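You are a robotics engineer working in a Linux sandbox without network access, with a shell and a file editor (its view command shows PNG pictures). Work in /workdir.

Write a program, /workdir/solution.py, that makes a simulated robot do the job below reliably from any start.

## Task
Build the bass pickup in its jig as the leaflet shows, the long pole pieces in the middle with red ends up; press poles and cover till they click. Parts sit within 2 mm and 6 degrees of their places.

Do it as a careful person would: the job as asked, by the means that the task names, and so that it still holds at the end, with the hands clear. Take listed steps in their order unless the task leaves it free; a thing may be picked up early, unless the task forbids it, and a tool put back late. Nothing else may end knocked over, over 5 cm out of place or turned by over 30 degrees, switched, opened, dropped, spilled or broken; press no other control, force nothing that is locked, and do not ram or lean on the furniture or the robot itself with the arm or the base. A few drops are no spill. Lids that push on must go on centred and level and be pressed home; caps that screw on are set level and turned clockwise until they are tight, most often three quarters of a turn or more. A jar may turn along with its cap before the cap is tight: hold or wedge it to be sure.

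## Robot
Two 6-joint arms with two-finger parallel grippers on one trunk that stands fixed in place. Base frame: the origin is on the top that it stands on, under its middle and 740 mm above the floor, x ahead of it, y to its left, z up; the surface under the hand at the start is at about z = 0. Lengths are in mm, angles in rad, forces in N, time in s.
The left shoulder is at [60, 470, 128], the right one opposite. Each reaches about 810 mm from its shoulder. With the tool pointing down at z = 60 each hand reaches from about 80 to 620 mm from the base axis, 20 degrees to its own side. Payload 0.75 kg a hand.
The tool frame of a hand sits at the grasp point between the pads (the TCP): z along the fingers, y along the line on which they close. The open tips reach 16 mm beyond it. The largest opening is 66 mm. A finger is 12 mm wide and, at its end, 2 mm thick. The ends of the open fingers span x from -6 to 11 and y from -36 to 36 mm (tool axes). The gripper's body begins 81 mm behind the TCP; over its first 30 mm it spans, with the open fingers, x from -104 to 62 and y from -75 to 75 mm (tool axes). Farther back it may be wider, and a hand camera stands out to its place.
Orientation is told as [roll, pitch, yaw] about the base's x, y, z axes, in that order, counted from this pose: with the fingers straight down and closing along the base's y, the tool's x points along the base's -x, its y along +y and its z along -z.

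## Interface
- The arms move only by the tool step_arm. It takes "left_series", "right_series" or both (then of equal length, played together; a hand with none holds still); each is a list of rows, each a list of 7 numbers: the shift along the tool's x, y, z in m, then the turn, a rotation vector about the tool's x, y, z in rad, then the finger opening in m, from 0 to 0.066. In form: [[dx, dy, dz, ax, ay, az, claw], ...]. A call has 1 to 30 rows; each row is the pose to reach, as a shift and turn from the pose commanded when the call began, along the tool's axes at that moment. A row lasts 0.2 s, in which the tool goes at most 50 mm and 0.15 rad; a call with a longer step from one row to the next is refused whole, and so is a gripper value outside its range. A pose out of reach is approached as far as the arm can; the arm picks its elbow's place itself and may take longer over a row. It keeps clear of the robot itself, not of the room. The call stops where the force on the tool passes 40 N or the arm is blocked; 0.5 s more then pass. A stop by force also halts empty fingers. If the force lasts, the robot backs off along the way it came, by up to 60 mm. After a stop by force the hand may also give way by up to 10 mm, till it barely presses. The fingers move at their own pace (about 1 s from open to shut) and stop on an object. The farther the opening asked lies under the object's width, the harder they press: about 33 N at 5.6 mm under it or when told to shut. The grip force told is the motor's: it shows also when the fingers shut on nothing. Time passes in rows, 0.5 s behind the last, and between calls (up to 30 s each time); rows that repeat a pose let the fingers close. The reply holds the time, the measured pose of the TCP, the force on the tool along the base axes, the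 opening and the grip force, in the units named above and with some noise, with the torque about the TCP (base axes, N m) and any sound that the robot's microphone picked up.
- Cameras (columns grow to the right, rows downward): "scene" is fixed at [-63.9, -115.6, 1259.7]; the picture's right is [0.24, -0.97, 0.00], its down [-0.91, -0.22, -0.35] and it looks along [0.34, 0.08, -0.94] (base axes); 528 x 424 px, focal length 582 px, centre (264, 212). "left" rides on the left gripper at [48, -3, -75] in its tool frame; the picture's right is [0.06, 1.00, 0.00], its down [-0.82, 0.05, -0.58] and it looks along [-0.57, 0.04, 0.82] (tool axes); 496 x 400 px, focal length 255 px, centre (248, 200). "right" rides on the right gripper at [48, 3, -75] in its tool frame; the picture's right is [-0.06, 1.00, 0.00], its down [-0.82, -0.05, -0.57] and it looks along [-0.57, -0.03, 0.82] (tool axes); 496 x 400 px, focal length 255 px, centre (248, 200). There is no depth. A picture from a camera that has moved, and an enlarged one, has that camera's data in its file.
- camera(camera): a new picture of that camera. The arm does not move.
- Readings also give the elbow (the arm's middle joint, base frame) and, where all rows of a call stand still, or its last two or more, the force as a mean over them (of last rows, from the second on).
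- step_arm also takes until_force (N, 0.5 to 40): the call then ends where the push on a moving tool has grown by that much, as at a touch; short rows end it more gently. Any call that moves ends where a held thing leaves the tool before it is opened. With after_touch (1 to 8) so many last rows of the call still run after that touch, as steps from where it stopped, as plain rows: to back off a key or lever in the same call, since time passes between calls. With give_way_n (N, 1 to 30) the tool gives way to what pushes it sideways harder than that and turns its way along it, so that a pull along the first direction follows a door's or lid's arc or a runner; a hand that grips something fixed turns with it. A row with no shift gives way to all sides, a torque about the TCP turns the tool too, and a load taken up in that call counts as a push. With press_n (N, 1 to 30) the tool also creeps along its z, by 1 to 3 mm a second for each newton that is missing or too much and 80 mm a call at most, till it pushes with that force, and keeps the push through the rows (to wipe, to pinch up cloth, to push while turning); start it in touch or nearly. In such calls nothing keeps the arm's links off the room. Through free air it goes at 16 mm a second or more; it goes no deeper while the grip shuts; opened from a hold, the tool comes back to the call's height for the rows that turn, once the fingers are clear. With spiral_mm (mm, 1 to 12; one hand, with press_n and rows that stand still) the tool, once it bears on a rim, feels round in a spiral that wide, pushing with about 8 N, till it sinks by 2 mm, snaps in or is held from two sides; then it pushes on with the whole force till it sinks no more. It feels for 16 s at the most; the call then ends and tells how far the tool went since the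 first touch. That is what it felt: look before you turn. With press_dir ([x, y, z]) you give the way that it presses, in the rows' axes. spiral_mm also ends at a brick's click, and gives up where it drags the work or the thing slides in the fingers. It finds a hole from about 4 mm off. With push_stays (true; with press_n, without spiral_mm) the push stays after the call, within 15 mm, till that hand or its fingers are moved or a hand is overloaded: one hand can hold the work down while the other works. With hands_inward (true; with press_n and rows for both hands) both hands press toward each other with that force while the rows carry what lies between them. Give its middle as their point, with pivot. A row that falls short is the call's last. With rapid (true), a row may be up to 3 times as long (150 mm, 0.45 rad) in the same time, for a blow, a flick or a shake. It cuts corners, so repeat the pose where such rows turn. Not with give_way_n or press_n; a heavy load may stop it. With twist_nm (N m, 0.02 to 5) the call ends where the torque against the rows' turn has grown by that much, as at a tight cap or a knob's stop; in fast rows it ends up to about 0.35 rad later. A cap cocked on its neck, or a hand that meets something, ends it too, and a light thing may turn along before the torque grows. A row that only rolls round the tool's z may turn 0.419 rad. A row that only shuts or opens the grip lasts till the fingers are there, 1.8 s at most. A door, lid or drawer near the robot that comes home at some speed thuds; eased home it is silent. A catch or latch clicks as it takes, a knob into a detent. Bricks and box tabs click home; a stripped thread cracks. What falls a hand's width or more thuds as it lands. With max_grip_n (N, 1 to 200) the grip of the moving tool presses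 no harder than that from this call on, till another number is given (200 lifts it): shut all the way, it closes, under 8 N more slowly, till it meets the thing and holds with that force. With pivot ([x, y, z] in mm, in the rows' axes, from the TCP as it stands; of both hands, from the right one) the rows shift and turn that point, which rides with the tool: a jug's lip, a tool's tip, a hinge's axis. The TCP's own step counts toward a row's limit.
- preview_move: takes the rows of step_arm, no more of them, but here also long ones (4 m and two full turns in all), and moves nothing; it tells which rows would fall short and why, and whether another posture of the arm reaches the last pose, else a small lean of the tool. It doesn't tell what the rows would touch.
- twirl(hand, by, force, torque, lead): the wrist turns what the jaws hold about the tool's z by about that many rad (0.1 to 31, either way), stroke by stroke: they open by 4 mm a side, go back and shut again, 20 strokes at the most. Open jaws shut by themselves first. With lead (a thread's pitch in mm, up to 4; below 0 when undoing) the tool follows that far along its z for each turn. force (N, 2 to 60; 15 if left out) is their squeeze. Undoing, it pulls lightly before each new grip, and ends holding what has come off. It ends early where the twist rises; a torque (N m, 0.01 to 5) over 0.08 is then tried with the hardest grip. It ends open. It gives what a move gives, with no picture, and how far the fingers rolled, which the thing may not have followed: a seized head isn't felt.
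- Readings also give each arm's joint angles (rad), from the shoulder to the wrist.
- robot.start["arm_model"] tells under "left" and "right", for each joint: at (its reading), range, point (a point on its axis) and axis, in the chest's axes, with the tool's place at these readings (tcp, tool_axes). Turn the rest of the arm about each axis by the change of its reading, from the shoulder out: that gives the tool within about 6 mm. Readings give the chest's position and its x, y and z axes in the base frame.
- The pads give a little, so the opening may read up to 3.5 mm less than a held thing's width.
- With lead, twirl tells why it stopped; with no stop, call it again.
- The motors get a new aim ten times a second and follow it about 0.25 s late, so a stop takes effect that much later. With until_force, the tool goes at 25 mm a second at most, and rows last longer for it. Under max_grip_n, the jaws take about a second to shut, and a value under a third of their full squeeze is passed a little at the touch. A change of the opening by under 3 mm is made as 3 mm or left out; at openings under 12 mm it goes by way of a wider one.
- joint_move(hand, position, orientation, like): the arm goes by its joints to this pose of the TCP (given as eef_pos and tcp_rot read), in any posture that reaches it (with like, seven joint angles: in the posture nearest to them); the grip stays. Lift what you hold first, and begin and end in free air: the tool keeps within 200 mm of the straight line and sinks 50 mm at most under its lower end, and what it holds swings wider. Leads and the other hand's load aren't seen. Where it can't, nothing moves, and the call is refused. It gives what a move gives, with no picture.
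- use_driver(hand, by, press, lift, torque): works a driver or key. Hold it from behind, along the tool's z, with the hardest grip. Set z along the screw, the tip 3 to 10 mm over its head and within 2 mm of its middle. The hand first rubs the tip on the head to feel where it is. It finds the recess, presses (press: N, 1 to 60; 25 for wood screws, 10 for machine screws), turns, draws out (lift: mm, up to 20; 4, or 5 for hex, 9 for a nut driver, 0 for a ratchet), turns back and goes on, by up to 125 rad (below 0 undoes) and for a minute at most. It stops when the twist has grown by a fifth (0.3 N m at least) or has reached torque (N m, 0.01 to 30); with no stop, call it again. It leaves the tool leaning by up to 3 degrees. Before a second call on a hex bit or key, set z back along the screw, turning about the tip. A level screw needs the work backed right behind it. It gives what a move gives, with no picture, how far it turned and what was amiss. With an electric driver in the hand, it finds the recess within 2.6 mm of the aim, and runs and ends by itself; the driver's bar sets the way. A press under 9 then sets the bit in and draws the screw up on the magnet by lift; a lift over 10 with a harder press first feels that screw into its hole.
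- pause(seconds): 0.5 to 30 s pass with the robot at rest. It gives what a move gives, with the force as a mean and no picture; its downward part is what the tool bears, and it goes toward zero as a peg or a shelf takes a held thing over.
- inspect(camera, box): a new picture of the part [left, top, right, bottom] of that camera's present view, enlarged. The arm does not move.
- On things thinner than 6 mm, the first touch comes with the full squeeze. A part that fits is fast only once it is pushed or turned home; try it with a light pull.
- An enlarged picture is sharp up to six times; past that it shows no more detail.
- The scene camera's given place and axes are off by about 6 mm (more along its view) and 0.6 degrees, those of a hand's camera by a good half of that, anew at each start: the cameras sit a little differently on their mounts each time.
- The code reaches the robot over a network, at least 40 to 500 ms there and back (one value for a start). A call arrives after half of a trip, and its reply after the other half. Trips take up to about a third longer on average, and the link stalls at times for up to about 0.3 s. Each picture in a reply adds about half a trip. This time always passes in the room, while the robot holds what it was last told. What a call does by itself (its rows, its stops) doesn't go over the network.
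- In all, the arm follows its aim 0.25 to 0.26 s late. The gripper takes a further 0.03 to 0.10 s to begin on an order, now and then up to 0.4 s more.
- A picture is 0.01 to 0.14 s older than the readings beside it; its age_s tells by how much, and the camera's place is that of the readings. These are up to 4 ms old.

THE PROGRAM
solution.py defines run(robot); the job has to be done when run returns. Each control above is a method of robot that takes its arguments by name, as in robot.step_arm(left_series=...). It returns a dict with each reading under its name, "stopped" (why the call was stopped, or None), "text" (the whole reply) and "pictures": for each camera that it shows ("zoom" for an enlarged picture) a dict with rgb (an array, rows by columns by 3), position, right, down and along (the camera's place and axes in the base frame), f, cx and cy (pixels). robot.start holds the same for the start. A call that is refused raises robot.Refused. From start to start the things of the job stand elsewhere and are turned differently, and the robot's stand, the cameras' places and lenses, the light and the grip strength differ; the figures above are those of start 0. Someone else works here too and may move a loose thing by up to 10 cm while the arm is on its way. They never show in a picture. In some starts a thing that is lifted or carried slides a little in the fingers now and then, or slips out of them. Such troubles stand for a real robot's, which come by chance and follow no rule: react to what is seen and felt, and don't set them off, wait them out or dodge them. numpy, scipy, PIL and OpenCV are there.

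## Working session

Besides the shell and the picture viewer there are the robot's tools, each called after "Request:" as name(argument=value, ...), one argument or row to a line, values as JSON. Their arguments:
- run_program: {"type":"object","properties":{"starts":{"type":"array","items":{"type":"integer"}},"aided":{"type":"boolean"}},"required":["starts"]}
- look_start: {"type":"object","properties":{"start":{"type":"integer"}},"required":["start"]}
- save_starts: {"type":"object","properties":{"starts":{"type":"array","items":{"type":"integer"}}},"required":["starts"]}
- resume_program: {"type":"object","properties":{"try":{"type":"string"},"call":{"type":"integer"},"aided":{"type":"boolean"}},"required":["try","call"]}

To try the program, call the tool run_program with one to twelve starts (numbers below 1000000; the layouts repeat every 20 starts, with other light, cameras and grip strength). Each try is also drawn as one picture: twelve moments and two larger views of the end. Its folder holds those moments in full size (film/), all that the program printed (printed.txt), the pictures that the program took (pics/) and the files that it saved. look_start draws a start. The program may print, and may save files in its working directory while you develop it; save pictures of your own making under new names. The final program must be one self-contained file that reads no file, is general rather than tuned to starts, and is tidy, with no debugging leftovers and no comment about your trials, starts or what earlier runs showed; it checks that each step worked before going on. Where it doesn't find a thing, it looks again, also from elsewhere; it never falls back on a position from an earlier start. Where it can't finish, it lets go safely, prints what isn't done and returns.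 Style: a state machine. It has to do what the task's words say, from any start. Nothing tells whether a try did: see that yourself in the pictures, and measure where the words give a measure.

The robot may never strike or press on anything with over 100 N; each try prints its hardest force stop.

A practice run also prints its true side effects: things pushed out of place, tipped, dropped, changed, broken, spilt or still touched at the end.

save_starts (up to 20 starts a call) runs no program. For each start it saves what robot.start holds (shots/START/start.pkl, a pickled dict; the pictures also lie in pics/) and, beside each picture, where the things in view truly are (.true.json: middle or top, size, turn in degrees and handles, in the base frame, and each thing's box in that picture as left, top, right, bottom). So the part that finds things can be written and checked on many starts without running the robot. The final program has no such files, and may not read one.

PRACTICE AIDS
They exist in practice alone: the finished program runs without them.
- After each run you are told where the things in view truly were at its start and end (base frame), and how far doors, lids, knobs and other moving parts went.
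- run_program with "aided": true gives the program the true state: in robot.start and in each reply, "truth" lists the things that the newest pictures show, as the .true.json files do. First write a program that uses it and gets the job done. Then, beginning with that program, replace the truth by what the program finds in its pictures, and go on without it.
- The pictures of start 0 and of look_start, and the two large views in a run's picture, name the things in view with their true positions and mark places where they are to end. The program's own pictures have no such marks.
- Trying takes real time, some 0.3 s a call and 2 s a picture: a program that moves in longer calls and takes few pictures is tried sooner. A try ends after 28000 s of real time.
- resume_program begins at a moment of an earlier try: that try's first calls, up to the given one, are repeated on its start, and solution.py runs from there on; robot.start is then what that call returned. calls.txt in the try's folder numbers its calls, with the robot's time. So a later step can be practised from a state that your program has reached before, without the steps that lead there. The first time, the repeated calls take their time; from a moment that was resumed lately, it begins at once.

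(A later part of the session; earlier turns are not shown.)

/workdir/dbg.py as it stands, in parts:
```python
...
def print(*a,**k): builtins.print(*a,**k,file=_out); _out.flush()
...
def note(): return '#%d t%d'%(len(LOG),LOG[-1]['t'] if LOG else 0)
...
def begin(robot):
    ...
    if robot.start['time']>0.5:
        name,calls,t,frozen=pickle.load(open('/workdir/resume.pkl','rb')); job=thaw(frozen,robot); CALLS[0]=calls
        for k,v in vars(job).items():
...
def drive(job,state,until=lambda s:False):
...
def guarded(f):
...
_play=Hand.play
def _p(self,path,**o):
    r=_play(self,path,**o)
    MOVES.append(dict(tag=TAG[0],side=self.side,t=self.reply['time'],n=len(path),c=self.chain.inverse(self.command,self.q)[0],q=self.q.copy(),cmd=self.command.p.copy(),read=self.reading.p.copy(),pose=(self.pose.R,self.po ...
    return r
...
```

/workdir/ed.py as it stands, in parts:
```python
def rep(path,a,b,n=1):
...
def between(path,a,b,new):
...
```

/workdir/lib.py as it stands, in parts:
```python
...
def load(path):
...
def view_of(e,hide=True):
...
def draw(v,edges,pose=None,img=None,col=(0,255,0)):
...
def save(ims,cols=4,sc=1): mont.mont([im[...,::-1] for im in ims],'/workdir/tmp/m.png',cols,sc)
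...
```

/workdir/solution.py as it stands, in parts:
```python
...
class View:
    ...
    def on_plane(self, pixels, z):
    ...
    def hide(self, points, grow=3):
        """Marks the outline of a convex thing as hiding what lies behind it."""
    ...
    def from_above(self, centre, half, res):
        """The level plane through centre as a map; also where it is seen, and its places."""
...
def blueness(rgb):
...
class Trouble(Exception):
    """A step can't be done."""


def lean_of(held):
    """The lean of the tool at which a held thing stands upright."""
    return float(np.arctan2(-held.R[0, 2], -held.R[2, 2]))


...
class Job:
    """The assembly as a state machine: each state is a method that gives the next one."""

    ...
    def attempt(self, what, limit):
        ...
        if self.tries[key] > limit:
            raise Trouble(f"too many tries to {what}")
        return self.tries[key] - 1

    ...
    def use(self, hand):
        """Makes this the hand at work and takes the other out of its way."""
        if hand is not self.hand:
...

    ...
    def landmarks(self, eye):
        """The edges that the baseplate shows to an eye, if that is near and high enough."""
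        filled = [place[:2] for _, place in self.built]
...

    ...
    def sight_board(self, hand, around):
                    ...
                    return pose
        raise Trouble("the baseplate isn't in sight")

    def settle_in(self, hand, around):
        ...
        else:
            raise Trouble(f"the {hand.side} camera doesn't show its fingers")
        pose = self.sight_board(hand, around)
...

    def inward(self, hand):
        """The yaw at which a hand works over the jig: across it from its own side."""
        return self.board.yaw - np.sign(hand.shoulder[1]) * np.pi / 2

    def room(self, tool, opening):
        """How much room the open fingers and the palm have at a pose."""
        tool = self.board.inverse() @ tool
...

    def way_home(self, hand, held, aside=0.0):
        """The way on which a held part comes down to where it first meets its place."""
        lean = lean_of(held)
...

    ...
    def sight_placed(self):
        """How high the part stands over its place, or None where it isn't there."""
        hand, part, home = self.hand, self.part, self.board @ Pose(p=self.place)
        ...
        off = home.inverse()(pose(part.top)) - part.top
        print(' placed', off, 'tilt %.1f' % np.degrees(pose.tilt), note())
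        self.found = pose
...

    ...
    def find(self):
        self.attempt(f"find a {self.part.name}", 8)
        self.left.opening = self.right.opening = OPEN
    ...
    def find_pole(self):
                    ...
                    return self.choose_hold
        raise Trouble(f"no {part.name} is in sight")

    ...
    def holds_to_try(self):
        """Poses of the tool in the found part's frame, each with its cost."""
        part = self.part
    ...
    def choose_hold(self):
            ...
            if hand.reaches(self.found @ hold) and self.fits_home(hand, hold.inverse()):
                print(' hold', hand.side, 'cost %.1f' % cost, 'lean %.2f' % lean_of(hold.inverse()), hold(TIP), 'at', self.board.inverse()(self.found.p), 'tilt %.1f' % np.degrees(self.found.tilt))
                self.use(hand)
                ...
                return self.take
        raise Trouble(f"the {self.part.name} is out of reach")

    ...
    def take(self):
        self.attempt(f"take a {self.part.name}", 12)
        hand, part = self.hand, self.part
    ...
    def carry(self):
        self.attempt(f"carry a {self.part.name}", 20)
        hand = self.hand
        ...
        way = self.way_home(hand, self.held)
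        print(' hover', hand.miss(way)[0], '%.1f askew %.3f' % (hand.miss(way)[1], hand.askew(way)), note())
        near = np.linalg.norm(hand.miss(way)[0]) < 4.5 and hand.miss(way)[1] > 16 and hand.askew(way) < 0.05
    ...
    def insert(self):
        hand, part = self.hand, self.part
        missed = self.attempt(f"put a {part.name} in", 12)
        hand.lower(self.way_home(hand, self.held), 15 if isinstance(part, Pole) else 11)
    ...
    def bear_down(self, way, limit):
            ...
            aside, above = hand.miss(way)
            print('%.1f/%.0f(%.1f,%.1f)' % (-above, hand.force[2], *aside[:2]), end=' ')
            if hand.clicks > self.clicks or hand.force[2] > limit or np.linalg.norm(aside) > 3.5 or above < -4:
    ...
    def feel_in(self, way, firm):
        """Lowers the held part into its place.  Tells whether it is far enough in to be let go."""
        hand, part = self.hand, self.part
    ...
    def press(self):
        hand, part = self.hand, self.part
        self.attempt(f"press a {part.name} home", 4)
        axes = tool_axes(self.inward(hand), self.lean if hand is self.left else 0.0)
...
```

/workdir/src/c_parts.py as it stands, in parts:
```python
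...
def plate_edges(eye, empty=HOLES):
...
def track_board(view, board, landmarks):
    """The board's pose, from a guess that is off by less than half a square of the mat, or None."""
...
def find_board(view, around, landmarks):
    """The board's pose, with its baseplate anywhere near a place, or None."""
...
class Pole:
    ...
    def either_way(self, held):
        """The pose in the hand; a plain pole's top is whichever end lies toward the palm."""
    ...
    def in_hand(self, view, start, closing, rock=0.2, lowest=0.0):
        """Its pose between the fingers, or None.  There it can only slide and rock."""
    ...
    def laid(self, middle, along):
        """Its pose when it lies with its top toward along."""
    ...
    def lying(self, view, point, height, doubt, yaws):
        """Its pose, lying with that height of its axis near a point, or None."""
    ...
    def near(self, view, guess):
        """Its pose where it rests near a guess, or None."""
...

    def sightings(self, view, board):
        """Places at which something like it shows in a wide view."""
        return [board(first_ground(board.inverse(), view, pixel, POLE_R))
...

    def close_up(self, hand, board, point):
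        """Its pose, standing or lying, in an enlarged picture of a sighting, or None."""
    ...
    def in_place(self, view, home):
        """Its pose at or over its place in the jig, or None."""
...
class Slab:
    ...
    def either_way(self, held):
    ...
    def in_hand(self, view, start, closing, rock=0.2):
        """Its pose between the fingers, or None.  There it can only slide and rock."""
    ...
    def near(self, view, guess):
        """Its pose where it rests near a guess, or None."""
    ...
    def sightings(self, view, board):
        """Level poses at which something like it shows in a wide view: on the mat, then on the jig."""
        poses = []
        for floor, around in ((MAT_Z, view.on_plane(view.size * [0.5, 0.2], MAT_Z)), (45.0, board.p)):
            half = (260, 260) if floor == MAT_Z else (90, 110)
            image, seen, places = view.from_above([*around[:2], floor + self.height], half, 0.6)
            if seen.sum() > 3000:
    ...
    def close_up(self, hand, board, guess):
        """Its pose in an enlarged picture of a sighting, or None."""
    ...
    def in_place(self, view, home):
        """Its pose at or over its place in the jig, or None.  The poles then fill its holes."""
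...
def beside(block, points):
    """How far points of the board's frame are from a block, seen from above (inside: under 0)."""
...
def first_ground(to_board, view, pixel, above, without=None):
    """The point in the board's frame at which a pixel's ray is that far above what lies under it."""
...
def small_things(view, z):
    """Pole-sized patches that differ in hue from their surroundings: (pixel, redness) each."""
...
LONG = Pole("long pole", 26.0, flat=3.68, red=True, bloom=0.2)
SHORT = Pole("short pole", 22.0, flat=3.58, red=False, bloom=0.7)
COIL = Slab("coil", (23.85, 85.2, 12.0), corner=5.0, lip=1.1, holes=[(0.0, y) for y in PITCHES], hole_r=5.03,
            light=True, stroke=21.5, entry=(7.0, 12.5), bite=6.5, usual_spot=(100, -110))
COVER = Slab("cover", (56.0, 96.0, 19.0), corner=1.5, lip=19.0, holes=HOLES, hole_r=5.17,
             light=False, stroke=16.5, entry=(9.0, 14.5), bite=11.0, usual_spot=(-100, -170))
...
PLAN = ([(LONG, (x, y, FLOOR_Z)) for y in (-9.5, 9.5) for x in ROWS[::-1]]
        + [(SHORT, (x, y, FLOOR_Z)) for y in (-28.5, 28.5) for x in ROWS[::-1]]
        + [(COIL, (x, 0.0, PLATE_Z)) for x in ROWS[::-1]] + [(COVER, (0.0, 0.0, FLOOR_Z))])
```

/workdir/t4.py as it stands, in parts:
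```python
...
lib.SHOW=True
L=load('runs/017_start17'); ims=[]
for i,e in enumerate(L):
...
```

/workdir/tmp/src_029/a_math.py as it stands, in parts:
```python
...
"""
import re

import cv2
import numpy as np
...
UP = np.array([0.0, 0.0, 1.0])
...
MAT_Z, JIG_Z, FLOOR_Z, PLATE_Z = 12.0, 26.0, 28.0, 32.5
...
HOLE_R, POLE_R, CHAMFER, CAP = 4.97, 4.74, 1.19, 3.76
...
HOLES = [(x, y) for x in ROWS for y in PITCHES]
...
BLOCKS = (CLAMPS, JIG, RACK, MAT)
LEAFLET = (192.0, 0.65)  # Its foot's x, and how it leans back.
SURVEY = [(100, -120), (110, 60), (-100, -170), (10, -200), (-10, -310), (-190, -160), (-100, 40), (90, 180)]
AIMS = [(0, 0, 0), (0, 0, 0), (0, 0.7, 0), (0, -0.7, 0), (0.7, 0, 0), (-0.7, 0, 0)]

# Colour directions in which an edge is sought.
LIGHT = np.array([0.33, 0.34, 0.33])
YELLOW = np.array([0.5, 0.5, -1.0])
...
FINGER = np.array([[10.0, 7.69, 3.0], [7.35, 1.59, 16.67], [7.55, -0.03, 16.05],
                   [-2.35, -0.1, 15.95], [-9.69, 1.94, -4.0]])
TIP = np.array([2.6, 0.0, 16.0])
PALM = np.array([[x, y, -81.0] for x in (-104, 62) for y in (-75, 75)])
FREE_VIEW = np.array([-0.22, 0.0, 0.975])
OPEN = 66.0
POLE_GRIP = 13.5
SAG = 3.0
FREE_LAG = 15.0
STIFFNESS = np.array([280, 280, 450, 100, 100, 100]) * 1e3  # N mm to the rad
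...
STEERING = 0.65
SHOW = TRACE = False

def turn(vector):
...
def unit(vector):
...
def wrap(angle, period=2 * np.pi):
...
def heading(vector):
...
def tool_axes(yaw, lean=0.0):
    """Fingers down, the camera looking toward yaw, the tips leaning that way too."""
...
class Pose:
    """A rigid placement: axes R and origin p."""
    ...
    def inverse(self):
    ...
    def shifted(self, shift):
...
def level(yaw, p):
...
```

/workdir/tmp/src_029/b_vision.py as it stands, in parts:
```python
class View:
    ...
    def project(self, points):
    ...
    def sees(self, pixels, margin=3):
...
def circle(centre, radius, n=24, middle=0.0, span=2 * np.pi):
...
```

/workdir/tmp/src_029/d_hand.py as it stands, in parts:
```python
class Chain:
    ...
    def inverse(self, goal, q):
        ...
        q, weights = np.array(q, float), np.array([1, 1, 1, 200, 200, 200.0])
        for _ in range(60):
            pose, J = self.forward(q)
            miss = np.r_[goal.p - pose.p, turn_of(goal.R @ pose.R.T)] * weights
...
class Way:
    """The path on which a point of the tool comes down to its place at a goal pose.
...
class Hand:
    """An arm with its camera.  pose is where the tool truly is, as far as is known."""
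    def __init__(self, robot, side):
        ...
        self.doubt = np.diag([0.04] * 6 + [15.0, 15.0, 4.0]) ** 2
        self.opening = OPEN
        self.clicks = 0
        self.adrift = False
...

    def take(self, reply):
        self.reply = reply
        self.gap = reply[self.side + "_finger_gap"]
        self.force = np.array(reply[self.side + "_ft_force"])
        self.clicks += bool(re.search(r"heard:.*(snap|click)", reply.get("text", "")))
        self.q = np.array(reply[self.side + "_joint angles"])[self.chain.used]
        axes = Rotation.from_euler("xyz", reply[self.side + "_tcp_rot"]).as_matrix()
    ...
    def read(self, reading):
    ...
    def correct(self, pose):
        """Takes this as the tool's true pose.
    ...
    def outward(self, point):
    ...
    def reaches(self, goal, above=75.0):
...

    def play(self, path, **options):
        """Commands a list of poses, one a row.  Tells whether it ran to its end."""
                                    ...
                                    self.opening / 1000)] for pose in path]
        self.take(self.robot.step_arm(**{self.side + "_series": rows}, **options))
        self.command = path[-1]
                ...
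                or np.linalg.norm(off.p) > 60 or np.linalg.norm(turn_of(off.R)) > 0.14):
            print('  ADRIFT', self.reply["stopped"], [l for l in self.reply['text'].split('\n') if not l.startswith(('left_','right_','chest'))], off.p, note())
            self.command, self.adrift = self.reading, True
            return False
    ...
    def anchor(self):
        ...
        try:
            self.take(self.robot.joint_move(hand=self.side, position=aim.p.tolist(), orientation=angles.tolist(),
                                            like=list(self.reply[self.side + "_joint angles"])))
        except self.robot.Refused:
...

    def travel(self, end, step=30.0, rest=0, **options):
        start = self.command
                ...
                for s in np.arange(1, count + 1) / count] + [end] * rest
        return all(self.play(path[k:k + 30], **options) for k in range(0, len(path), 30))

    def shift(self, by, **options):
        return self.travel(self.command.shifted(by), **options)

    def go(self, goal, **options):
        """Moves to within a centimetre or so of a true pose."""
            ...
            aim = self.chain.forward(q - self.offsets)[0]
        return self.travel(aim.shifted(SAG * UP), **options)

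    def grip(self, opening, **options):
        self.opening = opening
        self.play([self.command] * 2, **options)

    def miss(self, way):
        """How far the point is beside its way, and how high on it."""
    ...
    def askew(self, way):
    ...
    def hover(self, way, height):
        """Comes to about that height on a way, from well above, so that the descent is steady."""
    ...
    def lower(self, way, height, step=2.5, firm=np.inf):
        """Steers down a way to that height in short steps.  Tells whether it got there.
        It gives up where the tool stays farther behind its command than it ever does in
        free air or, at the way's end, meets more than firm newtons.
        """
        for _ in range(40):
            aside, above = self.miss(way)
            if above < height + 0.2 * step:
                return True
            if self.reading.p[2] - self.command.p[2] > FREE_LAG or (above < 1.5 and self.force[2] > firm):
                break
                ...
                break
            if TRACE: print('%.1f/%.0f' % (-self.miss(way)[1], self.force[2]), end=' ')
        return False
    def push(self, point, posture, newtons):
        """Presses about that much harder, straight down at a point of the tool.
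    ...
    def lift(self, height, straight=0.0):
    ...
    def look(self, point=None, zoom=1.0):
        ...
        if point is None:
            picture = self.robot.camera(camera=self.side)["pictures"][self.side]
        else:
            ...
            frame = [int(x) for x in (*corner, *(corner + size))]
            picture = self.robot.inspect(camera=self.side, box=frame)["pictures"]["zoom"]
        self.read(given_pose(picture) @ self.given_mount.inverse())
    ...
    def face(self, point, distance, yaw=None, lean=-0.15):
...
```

```bash
cd /workdir && python3 - <<'E'
from ed import *
D='src/d_hand.py'
rep(D,'''    def take(self, reply):
        self.reply = reply
        self.gap = reply[self.side + "_finger_gap"]
        self.force = np.array(reply[self.side + "_ft_force"])
        self.clicks += bool(re.search(r"heard:.*(snap|click)", reply.get("text", "")))
''','''    def ask(self, control, **arguments):
        """Calls the robot, listening for clicks."""
        reply = control(**arguments)
        self.clicks += bool(re.search(r"heard:.*(snap|click)", reply["text"]))
        if 'heard' in reply['text']: print(' [%s %s]' % (re.search('heard.*', reply['text'])[0][:60], list(arguments)[0]), end=' ')  # dbg
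        return reply

    def take(self, reply):
        self.reply = reply
        self.gap = reply[self.side + "_finger_gap"]
        self.force = np.array(reply[self.side + "_ft_force"])
''')
rep(D,'''self.take(self.robot.step_arm(**{self.side + "_series": rows}, **options))''','''self.take(self.ask(self.robot.step_arm, **{self.side + "_series": rows}))''')
rep(D,'def play(self, path, **options):','def play(self, path):')
rep(D,'''off.p, note())
''','''off.p, note())  # dbg
''')
rep(D,'''            self.take(self.robot.joint_move(hand=self.side, position=aim.p.tolist(), orientation=angles.tolist(),
                                            like=list(self.reply[self.side + "_joint angles"])))''','''            self.take(self.ask(self.robot.joint_move, hand=self.side, position=aim.p.tolist(),
                               orientation=angles.tolist(), like=list(self.reply[self.side + "_joint angles"])))''')
rep(D,'def travel(self, end, step=30.0, rest=0, **options):','def travel(self, end, step=30.0, rest=0):')
rep(D,'self.play(path[k:k + 30], **options)','self.play(path[k:k + 30])')
rep(D,'''    def shift(self, by, **options):
        return self.travel(self.command.shifted(by), **options)

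    def go(self, goal, **options):''','''    def shift(self, by, step=30.0):
        return self.travel(self.command.shifted(by), step)

    def go(self, goal, rest=0):''')
rep(D,'return self.travel(aim.shifted(SAG * UP), **options)','return self.travel(aim.shifted(SAG * UP), rest=rest)')
rep(D,'''    def grip(self, opening, **options):
        self.opening = opening
        self.play([self.command] * 2, **options)''','''    def grip(self, opening):
        self.opening = opening
        self.play([self.command] * 2)''')
rep(D,'''            if TRACE: print('%.1f/%.0f' % (-self.miss(way)[1], self.force[2]), end=' ')''','''            if firm < 99 and above < 4: print('%.1f/%.0f' % (-self.miss(way)[1], self.force[2]), end=' ')  # dbg''')
rep(D,'for _ in range(40):\n            aside','for _ in range(60):\n            aside')
rep(D,'''            if self.reading.p[2] - self.command.p[2] > FREE_LAG or (above < 1.5 and self.force[2] > firm):''','''            if self.reading.p[2] - self.command.p[2] > FREE_LAG or (above < 4 and self.force[2] > firm):''')
rep(D,'free air or, at the way\'s end, meets','free air or, near the way\'s end, meets')
rep(D,'picture = self.robot.camera(camera=self.side)["pictures"][self.side]','picture = self.ask(self.robot.camera, camera=self.side)["pictures"][self.side]')
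rep(D,'picture = self.robot.inspect(camera=self.side, box=frame)["pictures"]["zoom"]','picture = self.ask(self.robot.inspect, camera=self.side, box=frame)["pictures"]["zoom"]')
rep(D,'''        self.opening = OPEN
        self.clicks = 0''','''        self.opening, self.lean = OPEN, 0.0
        self.clicks = 0''')
A='src/a_math.py'
rep(A,'SHOW = TRACE = False','SHOW = False  # dbg')
between(A,'SURVEY =','\n# Colour','''SURVEY = [(30, 180), (0, 0), (100, -110), (-100, -170), (110, 60), (10, -200), (-100, 60), (-90, 220),
          (130, 200), (-10, -310), (-190, -160), (0, 310), (-190, 80), (-190, -310), (120, -280)]
YARD = [(-80, 200), (-80, 140), (-80, 80), (-80, 0), (100, 40), (100, -60), (0, -140), (-60, -200), (80, -180)]
# Where a pole is aimed at its first and further tries: across, and toward the hand.
AIMS = [(0, 0.6), (0, 1.1), (0, 0.2), (0.6, 0.6), (-0.6, 0.6), (0, -0.4)]
''')
rep(A,'POLE_GRIP = 13.5\n','POLE_GRIP = 13.5\nLEANS = (-0.56, 1.06)  # How far the tool can lean close over the mat.\n')
rep(A,'''PALM = np.array([[x, y, -81.0] for x in (-104, 62) for y in (-75, 75)])''','''PALM = np.array([[x, y, -81.0] for x in (-104, 62) for y in (-75, -35, 0, 35, 75)])''')
E
cat > src/e_job.py <<'E'
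class Trouble(Exception):
    """A step can't be done."""


def lean_of(held):
    """The lean of the tool at which a held thing stands upright."""
    return float(np.arctan2(-held.R[0, 2], -held.R[2, 2]))


def tool_at(axes, tip):
    return Pose(axes, tip - axes @ TIP)


def finger_points(opening):
    """Points on the outer faces of the fingers' ends, in the tool's axes."""
    outer, corner, _, far, root = FINGER
    front, back = np.linspace(corner, outer, 4), np.linspace(far + [0, 1.6, 0], root + [0, 6, 0], 4)
    points = np.vstack([front, back, (front + back) / 2]) + [0, opening / 2, 0]
    return np.vstack([points, points * [1, -1, 1]])


class Job:
    """The assembly as a state machine: each state is a method that gives the next one."""

    def __init__(self, robot):
        self.left, self.right = Hand(robot, "left"), Hand(robot, "right")
        self.hand = self.left
        self.board = None
        self.built, self.tries = [], {}
        self.part = self.place = self.first_spot = None
        self.found = self.hold = self.held = None
        self.spurned = []
        self.clicks = self.firm_presses = 0

    def attempt(self, what, limit):
        """Counts a try at something for this part; gives the number of earlier ones."""
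        key = (what, len(self.built))
        self.tries[key] = self.tries.get(key, 0) + 1
        if self.tries[key] > limit:
            raise Trouble(f"too many tries to {what}")
        return self.tries[key] - 1

    # The hands

    def rise(self, z):
        hand = self.hand
        if hand.pose.p[2] < z - 15:
            hand.go(hand.pose.shifted((z - hand.pose.p[2] + 8) * UP - 8 * hand.outward(hand.pose.p)))

    def park(self):
        side = np.sign(self.hand.shoulder[1])
        self.rise(150)
        self.hand.opening = OPEN
        self.hand.go(Pose(tool_axes(-side * 0.3), [290, side * 330, 240]))

    def use(self, hand):
        """Makes this the hand at work and takes the other out of its way."""
        if hand is not self.hand:
            self.park()
        self.hand = hand
        return hand

    def inward(self, hand):
        """The yaw at which a hand works over the jig: across it from its own side."""
        return self.board.yaw - np.sign(hand.shoulder[1]) * np.pi / 2

    def has_part(self):
        return self.held is not None and self.hand.gap > 4

    def release(self, clearance):
        self.held = None
        self.hand.grip(min(self.hand.gap + 1.2 + 2 * clearance, OPEN))
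        self.hand.lift(45, straight=6)

    # Seeing

    def landmarks(self, eye):
        """The edges that the baseplate shows to an eye, if that is near and high enough."""
        filled = [place[:2] for _, place in self.built]
        edges = plate_edges(eye, [hole for hole in HOLES if hole not in filled])
        clear = eye[2] - PLATE_Z > 0.5 * np.hypot(*eye[:2])
        return edges if clear else [(edge[:0], colour) for edge, colour in edges]

    def look(self, point=None, zoom=1.0, placed=False):
        """A view in which the parts in the jig and in the hand are marked as hiding things."""
        view = self.hand.look(point, zoom)
        for part, place in self.built + [(self.part, self.place)] * placed:
            view.hide(self.board(part.body + place))
        if self.held is not None:
            view.hide((self.hand.pose @ self.held)(self.part.body))
        return view

    def lock(self, view):
        """Corrects the hand's pose, and the view's, by the baseplate and the mat.  Tells whether it could."""
        hand = self.hand
        pose = track_board(view, self.board, self.landmarks)
        if pose is not None:
            old = hand.pose  # dbg
            hand.correct(self.board @ pose.inverse() @ hand.pose)
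            view.pose = hand.pose @ hand.mount
            if np.linalg.norm(hand.pose.p - old.p) > 4: print(' fix', hand.side, hand.pose.p - old.p, note())  # dbg
        return pose is not None

    def sight_board(self, around, anew):
        """Seeks the baseplate from several places and ties the hand to it; anew sets the board's frame."""
        hand = self.hand
        for aside in ([0, 0, 0], [-70, 70, 0], [-70, -70, 0], [50, -90, 0], [50, 90, 0]):
            hand.face(around + aside, 270)
            view = hand.look()
            pose = find_board(view, around, self.landmarks)
            if pose is not None:
                if anew:
                    arm = turn(pose.yaw * UP) @ pose.inverse()(hand.pose.p)
                    self.board = level(pose.yaw, (hand.pose.p - arm) * [1, 1, 0])
                hand.correct(self.board @ pose.inverse() @ hand.pose)
                return True
        return False

    def settle_in(self, hand, around):
        """Ties a hand and its camera to the board, and finds how it has to lean over the jig."""
        self.use(hand)
        side = np.sign(hand.shoulder[1])
        for aside in ([-30, 120, 0], [40, 170, 0], [-80, 200, 0]):
            hand.face(around + np.multiply(aside, [1, side, 1]), 220, lean=0.0)
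            if hand.find_own_camera():
                break
        else:
            raise Trouble(f"the {hand.side} camera doesn't show its fingers")
        if not self.sight_board(around, self.board is None):
            raise Trouble("the baseplate isn't in sight")
        for spot, distance in (([0, 0], 190), ([-50, 50], 200), ([0, 90], 200), ([60, 110], 200)):
            hand.face(self.board([spot[0], side * spot[1], MAT_Z]), distance)
            self.lock(self.look())
        self.set_lean(hand)

    def set_lean(self, hand):
        for hand.lean in np.arange(0.3, 0.9, 0.02):
            axes = tool_axes(self.inward(hand), hand.lean - 0.05)
            if all(hand.reaches(Pose(axes, self.board([*hole, 60]))) for hole in HOLES):
                return

    def sight_held(self):
        """Finds how the part sits in the fingers.  Tells whether it could."""
        hand, part = self.hand, self.part
        if abs(hand.gap + 1.2 - part.width) > 2.8:
            return False
        for zoom, rock in ((part.zoom, 0.2), (part.zoom * 0.6 + 0.4, 0.6)):
            view = hand.look((hand.pose @ self.held)(part.top / 2), zoom)
            pose = part.in_hand(view, hand.pose @ self.held, hand.pose.R[:, 1], rock)
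            if pose is not None:
                held = part.either_way(hand.pose.inverse() @ pose)
                if np.linalg.norm(held.p - self.held.p) > 1.0: print('  slid', held.p - self.held.p, round(np.degrees(lean_of(held) - lean_of(self.held)), 1), note())  # dbg
                self.held = held
                return True
        return False

    def sight_placed(self):
        """How high the part stands over its place, or None where it isn't there."""
        hand, part, home = self.hand, self.part, self.board @ Pose(p=self.place)
        for distance in (0, 170):
            if distance:
                hand.face(home(part.top), distance, self.inward(hand), 0.3)
            self.lock(self.look(placed=True))
            pose = part.in_place(hand.look(home(part.top), part.zoom), home)
            if pose is not None:
                off = home.inverse()(pose(part.top)) - part.top
                print(' placed', off, 'tilt %.1f' % np.degrees(pose.tilt), note())  # dbg
                if np.hypot(*off[:2]) < 2:
                    return off[2]
        return None

    def is_free(self, pose):
        """Whether bare mat shows all round the place where the part would rest at a pose."""
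        middle = pose(self.part.top / 2) * [1, 1, 0] + MAT_Z * UP
        self.hand.face(middle, 230)
        view = self.look()
        self.lock(view)
        image, seen, places = view.from_above(middle, (70, 70), 0.5)
        local = pose.inverse()(places) - self.part.top / 2
        around = np.all(np.abs(local) < np.r_[self.part.half, self.part.height / 2] + [18, 18, 12], -1)
        return np.mean(blueness(image[around & seen]) > 0.12) > 0.95 if np.mean(seen[around]) > 0.5 else False

    # Planning

    def room(self, tool, opening):
        """How much room the open fingers and the palm have at a pose."""
        tool = self.board.inverse() @ tool
        blocks = [*BLOCKS, *((place[:2], part.half, place[2] + part.height) for part, place in self.built)]
        fingers, palm = tool(finger_points(opening)), tool(PALM)
        gaps = [np.maximum(beside(block, points), 3 * (points[:, 2] - block[2])).min()
                for block in blocks for points in (fingers, palm)]
        return min(*gaps, np.min(LEAFLET[0] + LEAFLET[1] * palm[:, 2] - palm[:, 0]) / 3 + 2)

    def way_home(self, hand, held, aim=(0, 0)):
        """The way on which a held part comes down to where it first meets its place."""
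        lean = lean_of(held)
        axes = tool_axes(self.inward(hand), lean)
        if isinstance(self.part, Slab):
            reverse = (axes @ held.R)[:, 0] @ self.board.R[:, 0] < 0
            axes = turn((self.board.yaw + np.pi * reverse) * UP) @ held.R.T
        elif hand.lean - 0.12 < lean < hand.lean - 0.05:
            axes = tool_axes(self.inward(hand), hand.lean - 0.05)
        aside = [aim[0], aim[1] * np.sign(hand.shoulder[1]), self.part.stroke]
        return Way(hand, Pose(axes, self.board(np.add(self.place, aside)) - axes @ held.p), held.p)

    def regrips(self, hand, held):
        """How often the part, held like this, has to be set down before it can go in its place."""
        tip, lean = held.inverse()(TIP), lean_of(held)
        if isinstance(self.part, Pole):
            sound = 9.0 < tip[2] < self.part.height - 2 and np.hypot(*tip[:2]) < 6 and 0.15 < lean
        else:
            sound = 2.0 < tip[2] < self.part.height - 1.5 and abs(tip[1]) < 36 and -0.3 < lean
        if sound and lean < 0.8 and hand.reaches(self.way_home(hand, held).goal, 65):
            return 0
        return 1 if LEANS[0] < lean < LEANS[1] else 2

    def holds_to_try(self, hand, found):
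        """Poses of the tool in the found part's frame, each with its cost."""
        part, holds = self.part, []
        if isinstance(part, Slab):
            for yaw, lean, along, less in product((1, -1), (0, 0.15, 0.3, hand.lean, 0.62), (0, 19, -19), (0, 3)):
                tool = tool_at(tool_axes(yaw * np.pi / 2, lean), part.top + [0, along, less - part.bite])
                holds.append((8 * lean + abs(along) / 8 + less, tool))
        elif found.tilt < 0.8:
            for swing, lean in product(np.arange(-3, 5) * np.pi / 4, (hand.lean, 0.7, 0.0)):
                tool = tool_at(tool_axes(self.inward(hand) + swing, lean), found(POLE_GRIP * UP))
                cost = 2 * abs(swing) + 20 * abs(lean - hand.lean) + 8 * (hand is self.right)
                holds.append((cost, found.inverse() @ tool))
        else:
            for yaw, lean, along in product((0, np.pi), (-0.54, -0.25, 0, 0.25, 0.5), (0.5, 0.25, 0.75)):
                tip = found(along * part.top) + (1.0 + 5 * abs(np.sin(lean)) - POLE_R) * UP
                tool = tool_at(tool_axes(heading(found.R[:, 2]) + yaw, lean), tip)
                holds.append((3 * abs(lean) + 20 * abs(along - 0.5), found.inverse() @ tool))
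        return holds

    def best_hold(self, found, most=2):
        """The hand, hold and clearance that suit a part lying so, with that many regrips at most, or None."""
        part, choices = self.part, []
        for hand in (self.left, self.right):
            for cost, hold in self.holds_to_try(hand, found):
                tool = found @ hold
                cost += abs(hand.swing(tool) - heading(hand.outward(tool.p))) / 2
                cost += 15 * sum(np.allclose(hold.R, other.R, atol=0.15) for other in self.spurned)
                cramped, clearance = min((3 * max(3 - self.room(tool, part.width + 2 * c), 0) + 2 * k, c)
                                         for k, c in enumerate(part.clearances))
                choices.append((cost + cramped, hand, hold, clearance))
        best, least = None, np.inf
        for cost, hand, hold, clearance in sorted(choices, key=lambda choice: choice[0]):
            if cost >= least:
                break
            regrips = self.regrips(hand, part.either_way(hold.inverse()))
            if regrips <= most and cost + 14 * regrips < least and hand.reaches(found @ hold, 60):
                best, least = (hand, hold, clearance), cost + 14 * regrips
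        return best

    def resting_ways(self):
        """Poses of the tool that rest the held part in the yard so that it can be taken better."""
        hand, held, lean = self.hand, self.held, lean_of(self.held)
        upright = LEANS[0] < lean < LEANS[1]
        lean = lean if upright else wrap(lean - np.pi / 2, np.pi)
        for spot in sorted(YARD, key=lambda spot: np.linalg.norm(self.board([*spot, 0]) - hand.shoulder)):
            for swing in np.array([0, 1, -1, 2, -2, 3, -3, 4]) * np.pi / 4:
                axes = tool_axes(self.inward(hand) + swing, lean)
                body = (Pose(axes) @ held)(self.part.body)
                tool = Pose(axes, self.board([*spot, MAT_Z]) - [*body.mean(0)[:2], body[:, 2].min()])
                if (self.room(tool.shifted(1.5 * UP), self.part.width + 12) > 2 and hand.reaches(tool)
                        and self.best_hold(self.at_rest(tool @ held), 1 - upright)):
                    yield tool
                    break

    def at_rest(self, pose):
        """The pose that the part settles in when it is let go at that one."""
        if pose.tilt > 0.8:
            return self.part.laid(pose(self.part.top / 2), unit(pose.R[:, 2] * [1, 1, 0]))
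        return level(pose.yaw if isinstance(self.part, Slab) else 0.0, pose.p)

    def way_to(self, pose):
        if isinstance(self.part, Slab):
            return Way(self.hand, pose @ self.hold, TIP, pose.R[:, 2], self.part.bite)
        return Way(self.hand, pose @ self.hold, TIP, UP, 8.0 * (pose.tilt > 0.8))

    # Feeling

    def feel_in(self, aim, firm):
        """Lowers the held part into its place.  Tells whether it is far enough in to be let go."""
        hand, part = self.hand, self.part
        way = self.way_home(hand, self.held, aim)
        hand.lower(way, 2.5)
        aside = hand.miss(way)[0]
        print(' aim', aside[:2], '%.1f askew %.3f' % (hand.miss(way)[1], hand.askew(way)), end=' ')  # dbg
        if np.linalg.norm(aside) > 1.5:
            return False
        hand.lower(way, 0.0, 1.5, firm)
        way = self.way_home(hand, self.held, np.subtract(aim, AIMS[0]))
        hand.lower(way, -part.entry[1], 1.5, firm)
        depth = -hand.miss(way)[1]
        print('IN %.1f' % depth, hand.miss(way)[0][:2], hand.force, note())  # dbg
        if depth < part.entry[0] or isinstance(part, Slab):
            return depth >= part.entry[0]
        view = hand.look((hand.pose @ self.held)(part.top), part.zoom)
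        pose = part.in_hand(view, hand.pose @ self.held, hand.pose.R[:, 1], lowest=10.0)
        print('  top', pose and (pose(part.top) - self.board(self.place + part.top), round(np.degrees(pose.tilt), 1)))  # dbg
        return depth > 2.7 if pose is None else pose(part.top)[2] < FLOOR_Z + part.height + 2.6

    def bear_down(self, way, limit):
        """Presses in steps till a click is heard or the force reaches a limit.  Tells whether it did."""
        hand, posture = self.hand, self.hand.q.copy()
        for _ in range(30):
            aside, above = hand.miss(way)
            print('%.1f/%.0f(%.1f,%.1f)' % (-above, hand.force[2], *aside[:2]), end=' ')  # dbg
            if hand.clicks > self.clicks or np.linalg.norm(aside) > 3.5 or above < -4:
                break
            if hand.force[2] > limit:
                return True
            if not hand.push(way.point, posture, 3.0):
                break
        return False

    # States

    def locate(self):
        self.settle_in(self.right, np.array([340.0, -50.0, PLATE_Z]))
        self.settle_in(self.left, self.board(PLATE_Z * UP))
        return self.next_part

    def relocate(self):
        """The board isn't where it was."""
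        self.attempt("find the board again", 3)
        print(' RELOCATE', note())  # dbg
        if self.sight_board(self.board(PLATE_Z * UP), True):
            self.set_lean(self.left)
            self.set_lean(self.right)
        return self.find if self.held is None else self.carry

    def next_part(self):
        if len(self.built) == len(PLAN):
            return None
        self.part, self.place = PLAN[len(self.built)]
        self.first_spot, self.spurned = self.part.usual_spot, []
        print('PART', len(self.built), self.part.name, note())  # dbg
        return self.find

    def find(self):
        """Looks for the part, at its likeliest spot first."""
        self.attempt(f"find a {self.part.name}", 10)
        part, first = self.part, self.first_spot
        self.hand.opening = OPEN
        self.rise(110)
        for spot in sorted(SURVEY, key=lambda spot: np.hypot(*np.subtract(spot, first))) * 2:
            hand = self.use(self.left if spot[1] > (-50 if isinstance(part, Pole) else 100) else self.right)
            point = self.board([*spot, MAT_Z])
            if isinstance(part, Pole):
                hand.face(point, 240, self.inward(hand) + 0.4 * np.sign(hand.shoulder[1]))
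            else:
                hand.face(point, 330, self.board.yaw)
            view = self.look()
            self.lock(view)
            for sighting in part.sightings(view, self.board, point):
                self.found = part.close_up(hand, self.board, sighting)
                if self.found is not None and not self.is_built(self.found):
                    return self.choose_hold
        raise Trouble(f"no {part.name} is in sight")

    def is_built(self, pose):
        return any(part is self.part and np.linalg.norm(self.board(place) - pose.p) < 8 for part, place in self.built)

    def choose_hold(self):
        choice = self.best_hold(self.found)
        if choice is None:
            raise Trouble(f"the {self.part.name} is out of reach")
        hand, self.hold, clearance = choice
        print(' hold', hand.side, 'lean %.2f' % lean_of(self.hold.inverse()), self.hold(TIP), clearance, 'at', self.board.inverse()(self.found.p), 'tilt %.1f' % np.degrees(self.found.tilt), note())  # dbg
        self.use(hand).opening = min(self.part.width + 2 * clearance, OPEN)
        return self.take

    def take(self):
        self.attempt(f"take a {self.part.name}", 16)
        hand, part = self.hand, self.part
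        hand.hover(self.way_to(self.found), 32)
        pose = part.near(hand.look(self.found(0.7 * part.top), part.zoom), self.found)
        if pose is None:
            print('  GONE', note())  # dbg
            self.first_spot = self.board.inverse()(self.found.p)[:2]
            return self.find
        self.found, way = pose, self.way_to(pose)
        if np.linalg.norm(hand.miss(way)[0]) > 6 or hand.askew(way) > 0.08:
            print('  again', hand.miss(way), hand.askew(way))  # dbg
            return self.take
        if not hand.lower(way, 0.3, 3.5, 12.0) and hand.miss(way)[1] > 2.5:
            print('  BLOCKED', hand.miss(way), note())  # dbg
            self.spurned.append(self.hold)
            hand.lift(50, straight=6)
            return self.find
        print(' grasp', hand.miss(way)[0], '%.1f' % hand.miss(way)[1], note())  # dbg
        hand.grip(0.0)
        self.held = part.either_way(Pose(self.hold.R.T, hand.pose.inverse()(pose.p) * [1, 0, 1]))
        hand.lift(58, straight=11)
        return self.carry if self.sight_held() else self.set_down

    def carry(self):
        self.attempt(f"carry a {self.part.name}", 24)
        hand = self.hand
        if self.regrips(hand, self.held):
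            return self.set_down
        hand.hover(self.way_home(hand, self.held), 27 if isinstance(self.part, Pole) else 22)
        locked = self.lock(self.look())
        if not self.sight_held():
            return self.set_down
        if not locked:
            return self.relocate if self.attempt("see the jig", 9) % 3 == 2 else self.carry
        way = self.way_home(hand, self.held)
        aside, above = hand.miss(way)
        print(' hover', aside, '%.1f askew %.3f' % (above, hand.askew(way)), note())  # dbg
        return self.insert if np.linalg.norm(aside) < 4.5 and above > 16 and hand.askew(way) < 0.05 else self.carry

    def insert(self):
        hand, part = self.hand, self.part
        missed = self.attempt(f"put a {part.name} in", 14)
        is_pole = isinstance(part, Pole)
        hand.lower(self.way_home(hand, self.held), 15 if is_pole else 11)
        self.lock(self.look(self.board([*self.place[:2], PLATE_Z]), 2 if is_pole else 1))
        if not self.sight_held():
            return self.set_down
        self.clicks, self.firm_presses = hand.clicks, 0
        aim = np.subtract(AIMS[missed % len(AIMS)], (0, 0 if is_pole else 0.3))
        if self.feel_in(aim, 10.5 if is_pole and missed < 3 else 13.0):
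            self.release(2.6 if part is COIL else 5.0)
            return self.check
        print(' MISS', note())  # dbg
        hand.lift(28, straight=max(-hand.miss(self.way_home(hand, self.held))[1], 0))
        return self.carry if self.sight_held() else self.set_down

    def check(self):
        part = self.part
        rise = self.sight_placed()
        if rise is None:
            print('  NOT THERE', note())  # dbg
            self.first_spot = (0, 0)
            return self.find
        clicked = self.hand.clicks > self.clicks
        if rise < 1.9 and (clicked or part is COIL or self.firm_presses >= 2):
            self.built.append((part, self.place))
            return self.next_part
        return self.press

    def press(self):
        part = self.part
        self.attempt(f"press a {part.name} home", 6)
        heard = self.hand.clicks - self.clicks
        hand = self.use(self.right if isinstance(part, Slab) else self.hand)
        self.clicks = hand.clicks - heard
        spot = self.board(self.place + part.top)
        upright = isinstance(part, Slab) and hand.reaches(tool_at(tool_axes(self.inward(hand)), spot), 50)
        axes = tool_axes(self.inward(hand), 0.0 if upright else hand.lean)
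        point = TIP if upright else FINGER[2] * [1, 0, 1]
        way = Way(hand, Pose(axes, spot - axes @ point), point)
        hand.opening = {COIL: 14.0, COVER: 44.0}.get(part, 0.0)
        hand.hover(way, 22)
        self.lock(self.look(placed=True))
        hand.lower(way, 2.0, 2.5)
        eased = hand.command
        self.firm_presses += self.bear_down(way, 12 if part is COIL else 33)
        print('CLICK' if hand.clicks > self.clicks else 'silent', hand.miss(way)[0][:2], hand.force, note())  # dbg
        hand.travel(eased, step=12)
        hand.lift(45)
        return self.check

    def set_down(self):
        """Rests the part in the yard to take it anew; if it has slipped out, it is sought."""
        hand, part = self.hand, self.part
        self.rise(100)
        if not self.has_part():
            print(' LOST', note())  # dbg
            self.held, self.first_spot = None, (0, 0)
            return self.find
        self.attempt(f"set a {part.name} down", 8)
        tool = next((tool for tool in self.resting_ways() if self.is_free(tool @ self.held)), None)
        if tool is None:
            raise Trouble(f"there is no room to set the {part.name} down")
        print(' SETDOWN', self.board.inverse()(tool.p), 'lean %.2f' % lean_of(self.held), note())  # dbg
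        if not self.rest(tool):
            return self.set_down
        return self.choose_hold

    def rest(self, tool):
        """Lowers the held part onto the mat and lets go.  Tells whether it was still held."""
        hand, part = self.hand, self.part
        foot = self.held(part.top / 2)
        hand.hover(Way(hand, tool, foot), 30)
        self.lock(self.look())
        if not self.has_part():
            return False
        hand.lower(Way(hand, tool, foot), 5.0)
        hand.lower(Way(hand, tool, foot, straight=4.0), -3.0, 1.5, 8.5)
        print(' rest %.1f' % hand.miss(Way(hand, tool, foot))[1], hand.force, note())  # dbg
        self.found = self.at_rest(hand.pose @ self.held)
        self.release(6.0)
        return True

    def wind_up(self):
        """Lets go of what is still held, on the mat, and takes the hands away."""
        if self.has_part():
            self.rise(100)
            axes = tool_axes(self.inward(self.hand), np.clip(lean_of(self.held), 0.0, 0.7))
            self.rest(tool_at(axes, self.board([-80, 100 * np.sign(self.hand.shoulder[1]), MAT_Z + 10])))
        self.park()
E
cat > src/z_run.py <<'E'
def run(robot):
    job = Job(robot)
    state = job.locate
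    try:
        while state is not None:
            state = state()
    except (Trouble, robot.Refused) as trouble:
        left = ", ".join(part.name for part, _ in PLAN[len(job.built):])
        print(f"Stopped: {trouble}.  Not done: {left}.")
    job.wind_up()
E
python3 - <<'E'
import sys; sys.path.insert(0,'/workdir')
from ed import *
rep('src/a_math.py','import re\n','import re\nfrom itertools import product\n')
C='src/c_parts.py'
between(C,'''    def sightings(self, view, board):
        """Places at which''','''    def close_up''','''    def sightings(self, view, board, around):
        """Places at which something like it shows in a wide view, the nearest to a point first."""
        points = [board(first_ground(board.inverse(), view, pixel, POLE_R))
                  for pixel, red in small_things(view, 25) if (red > 0.8) == self.red]
        points = [point for point in points if board.inverse()(point)[0] < LEAFLET[0]]
        return sorted(points, key=lambda point: np.linalg.norm(point - around))[:12]

''')
rep(C,'''    def sightings(self, view, board):
        """Level''','''    def sightings(self, view, board, around):
        """Level''')
rep(C,'''        for floor, around in ((MAT_Z, view.on_plane(view.size * [0.5, 0.2], MAT_Z)), (45.0, board.p)):
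            half = (260, 260) if floor == MAT_Z else (90, 110)
            image, seen, places = view.from_above([*around[:2], floor + self.height], half, 0.6)''','''        for middle, floor, half in ((around, MAT_Z, (260, 260)), (board.p, 45.0, (90, 110))):
            image, seen, places = view.from_above([*middle[:2], floor + self.height], half, 0.6)''')
rep('dbg.py','''def _p(self,path,**o):
    r=_play(self,path,**o)''','''def _p(self,path):
    r=_play(self,path)''')
E
cat > dbgrun.py <<'E'
def run(robot):
    job,state=begin(robot)
    guarded(lambda: (drive(job,state),print('DONE',note())))
    guarded(job.wind_up)
E
cat > build.sh <<'E'
#!/bin/bash
# build.sh [experiment files]: solution.py = src parts + given files; no files: the clean final build
cd /workdir
python3 - "$@" <<'P'
import glob,sys
final=len(sys.argv)==1
fs=sorted(glob.glob('src/[a-z]_*.py' if final else 'src/[a-y]_*.py'))+sys.argv[1:]
s='\n\n'.join(open(f).read().rstrip('\n')+'\n' for f in fs)
if final: s=''.join(l for l in s.splitlines(True) if not l.rstrip().endswith('# dbg'))
open('solution.py','w').write(s)
compile(s,'s','exec')
P
E
cat > t14.py <<'E'
# plan holds offline for all layouts
from lib import *
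import json,time
class R: pass
for k in range(20):
    r=R(); r.start=pickle.load(open('shots/%d/start.pkl'%k,'rb')); job=Job(r)
    T=json.load(open(glob.glob('shots/%d/pics/*scene*.true.json'%k)[0]))['things']
    P=[t for t in T if t['name']=='pickup baseplate'][0]['centre']; job.board=level(0,[P[0],P[1],0])
    job.set_lean(job.left); job.set_lean(job.right); out=[]; t0=time.time()
    for t in T:
        if t['name'] in('pickup coil','pickup cover'):
            n=8 if 'coil' in t['name'] else 10; job.built=PLAN[:n]; job.part,job.place=PLAN[n]
            found=level(np.radians(t['yaw'])+np.pi/2,np.array(t['centre'])-job.part.top/2)
            b=job.best_hold(found)
            out.append(b and '%s l%.2f %s c%.1f r%d room%.1f'%(b[0].side[0],lean_of(b[1].inverse()),b[1](TIP)[1:].round(),b[2],job.regrips(b[0],b[1].inverse()),job.room(found@b[1],job.part.width+2*b[2])))
    print(k,'%.2f %.2f'%(job.left.lean,job.right.lean),out,'%.1fs'%(time.time()-t0))
E
python3 t14.py
```

```text
0 0.48 0.30 ['r l-0.00 [-19.   6.] c5.0 r0 room14.5', 'r l-0.00 [0. 6.] c5.0 r0 room14.1', 'r l-0.00 [0. 8.] c5.0 r0 room11.5'] 0.4s
1 0.48 0.30 ['l l0.30 [0. 6.] c5.0 r0 room10.4', 'r l-0.00 [0. 6.] c5.0 r0 room14.5', 'r l-0.00 [0. 8.] c5.0 r0 room23.5'] 0.5s
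2 0.48 0.30 ['r l-0.00 [0. 6.] c5.0 r0 room14.5', 'r l-0.00 [0. 8.] c1.5 r0 room1.2', 'r l-0.00 [0. 8.] c5.0 r0 room23.5'] 0.4s
3 0.48 0.30 ['r l-0.00 [0. 6.] c5.0 r0 room14.5', 'r l0.15 [0. 6.] c5.0 r0 room12.4', 'r l-0.00 [0. 8.] c5.0 r0 room17.5'] 0.4s
4 0.48 0.30 ['r l-0.00 [0. 6.] c5.0 r0 room14.5', 'r l0.30 [0. 6.] c5.0 r0 room10.4', 'r l-0.00 [0. 8.] c5.0 r0 room20.5'] 0.6s
5 0.30 0.30 ['l l0.30 [0. 6.] c5.0 r0 room10.4', 'r l0.15 [0. 6.] c5.0 r0 room12.4', 'r l0.15 [0. 8.] c5.0 r0 room9.4'] 0.7s
6 0.48 0.30 ['r l-0.00 [0. 6.] c5.0 r0 room14.5', 'r l-0.00 [0. 6.] c5.0 r0 room14.5', 'r l-0.00 [0. 8.] c5.0 r0 room14.5'] 0.4s
7 0.48 0.30 ['l l0.48 [0. 6.] c5.0 r0 room8.1', 'r l-0.00 [0. 6.] c5.0 r0 room14.5', 'r l-0.00 [0. 8.] c5.0 r0 room23.5'] 0.8s
8 0.58 0.30 ['r l-0.00 [0. 6.] c5.0 r0 room14.5', 'r l-0.00 [0. 6.] c5.0 r0 room14.5'] 0.3s
9 0.48 0.30 ['r l-0.00 [0. 6.] c5.0 r0 room14.5', 'r l0.62 [0. 5.] c5.0 r0 room6.6', 'r l-0.00 [0. 8.] c5.0 r0 room23.5'] 1.0s
10 0.48 0.30 ['r l-0.00 [0. 6.] c5.0 r0 room11.6', 'l l0.30 [0. 6.] c3.0 r0 room3.6', 'r l-0.00 [0. 8.] c5.0 r0 room23.5'] 0.6s
11 0.48 0.30 ['r l-0.00 [0. 6.] c5.0 r0 room14.5', 'r l0.15 [0. 6.] c5.0 r0 room12.4', 'r l-0.00 [0. 8.] c5.0 r0 room23.5'] 0.5s
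12 0.48 0.30 ['r l-0.00 [0. 6.] c5.0 r0 room11.1', 'r l-0.00 [0. 6.] c5.0 r0 room14.5', 'r l-0.00 [0. 8.] c5.0 r0 room5.5'] 0.4s
13 0.48 0.30 ['l l0.30 [0. 6.] c5.0 r0 room10.4', 'r l-0.00 [0. 6.] c5.0 r0 room14.5', 'r l-0.00 [0. 8.] c5.0 r0 room23.5'] 0.5s
14 0.48 0.30 ['l l0.30 [0. 6.] c5.0 r0 room10.4', 'l l0.62 [19.  5.] c5.0 r0 room6.6', 'r l-0.00 [0. 8.] c5.0 r0 room23.5'] 1.3s
15 0.48 0.30 ['r l-0.00 [0. 6.] c5.0 r0 room10.9', 'r l-0.00 [0. 6.] c5.0 r0 room14.5', 'r l-0.00 [0. 8.] c5.0 r0 room23.5'] 0.4s
16 0.48 0.30 ['r l-0.00 [0. 6.] c5.0 r0 room13.8', 'r l-0.00 [0. 6.] c5.0 r0 room14.5', 'r l-0.00 [0. 8.] c5.0 r0 room23.5'] 0.4s
17 0.48 0.30 ['r l-0.00 [0. 6.] c5.0 r0 room6.3', 'r l-0.00 [0. 6.] c5.0 r0 room14.5', 'r l-0.00 [0. 8.] c5.0 r0 room8.5'] 0.4s
18 0.58 0.30 ['r l-0.00 [0. 6.] c5.0 r0 room9.5', 'r l-0.00 [0. 6.] c5.0 r0 room14.5', 'r l-0.00 [0. 8.] c5.0 r0 room17.5'] 0.4s
19 0.48 0.30 ['r l-0.00 [0. 6.] c5.0 r0 room14.5', 'r l0.30 [0. 6.] c5.0 r0 room10.4', 'r l-0.00 [0. 8.] c5.0 r0 room23.5'] 0.5s
```

```bash
cd /workdir && cat > t15.py <<'E'
from lib import *
import lib,time; lib.SHOW=True
L=load('runs/017_start17'); ims=[]
for i,e in enumerate(L):
    if e.get('tag')=='poles' and 'rgb' in e:
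        v=view_of(e); B=e['board']; u=v.project(np.array([459,93,17.]))
        if v.sees(u[None])[0]:
            print(i,e['f'],u)
            img=v.rgb.astype(np.uint8).copy()
            if e['f']<300:
                for part in (LONG,SHORT):
                    S=part.sightings(v,B,B([30,180,12])); print(part.name,[B.inverse()(s)[:2].round().tolist() for s in S])
                    for s in S: cv2.circle(img,tuple(v.project(s).astype(int).tolist()),7,(0,255,0) if part is LONG else (255,0,255))
            else:
                t=time.time(); pt=v.on_plane(v.size/2,12+POLE_R)
                p=LONG.lying(v,pt,24,3.0,np.arange(0,2*np.pi,.12)); print(p and (p(LONG.top/2),p.R[:,2]),time.time()-t)
                if p: img=draw(v,LONG.edges(p.inverse()(v.pose.p)),p)
            ims.append(img)
save(ims[:8],4,1)
E
python3 t15.py
```

```text
12 254.8 [300.72 156.57]
long pole [[35.0, 172.0], [-11.0, 215.0], [82.0, 215.0]]
short pole [[36.0, 215.0], [-10.0, 172.0], [79.0, 173.0], [36.0, 129.0], [81.0, 129.0], [12.0, 52.0], [16.0, 41.0], [13.0, 32.0], [18.0, 13.0], [13.0, -5.0], [18.0, -15.0], [15.0, -33.0]]
13 254.8 [265.75  72.18]
long pole [[37.0, 171.0]]
short pole [[36.0, 129.0], [81.0, 173.0], [82.0, 129.0], [114.0, 131.0], [-9.0, 31.0], [-113.0, -22.0], [146.0, -120.0], [120.0, -201.0], [136.0, -198.0], [150.0, -196.0]]
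14 1521.3 [219.39 127.22]
  lying tally [[11, 22], [0, 0], [13, 24], [8, 56], [9, 22]] [False, False, False] 
None 0.08871340751647949
16 254.8 [417.4   34.25]
long pole [[113.0, 135.0]]
short pole [[38.0, 133.0], [84.0, 132.0], [96.0, 131.0], [13.0, 33.0], [-11.0, 33.0], [16.0, 24.0], [13.0, 14.0], [-11.0, 15.0], [13.0, 5.0], [13.0, -4.0], [-11.0, -4.0], [13.0, -13.0]]
```

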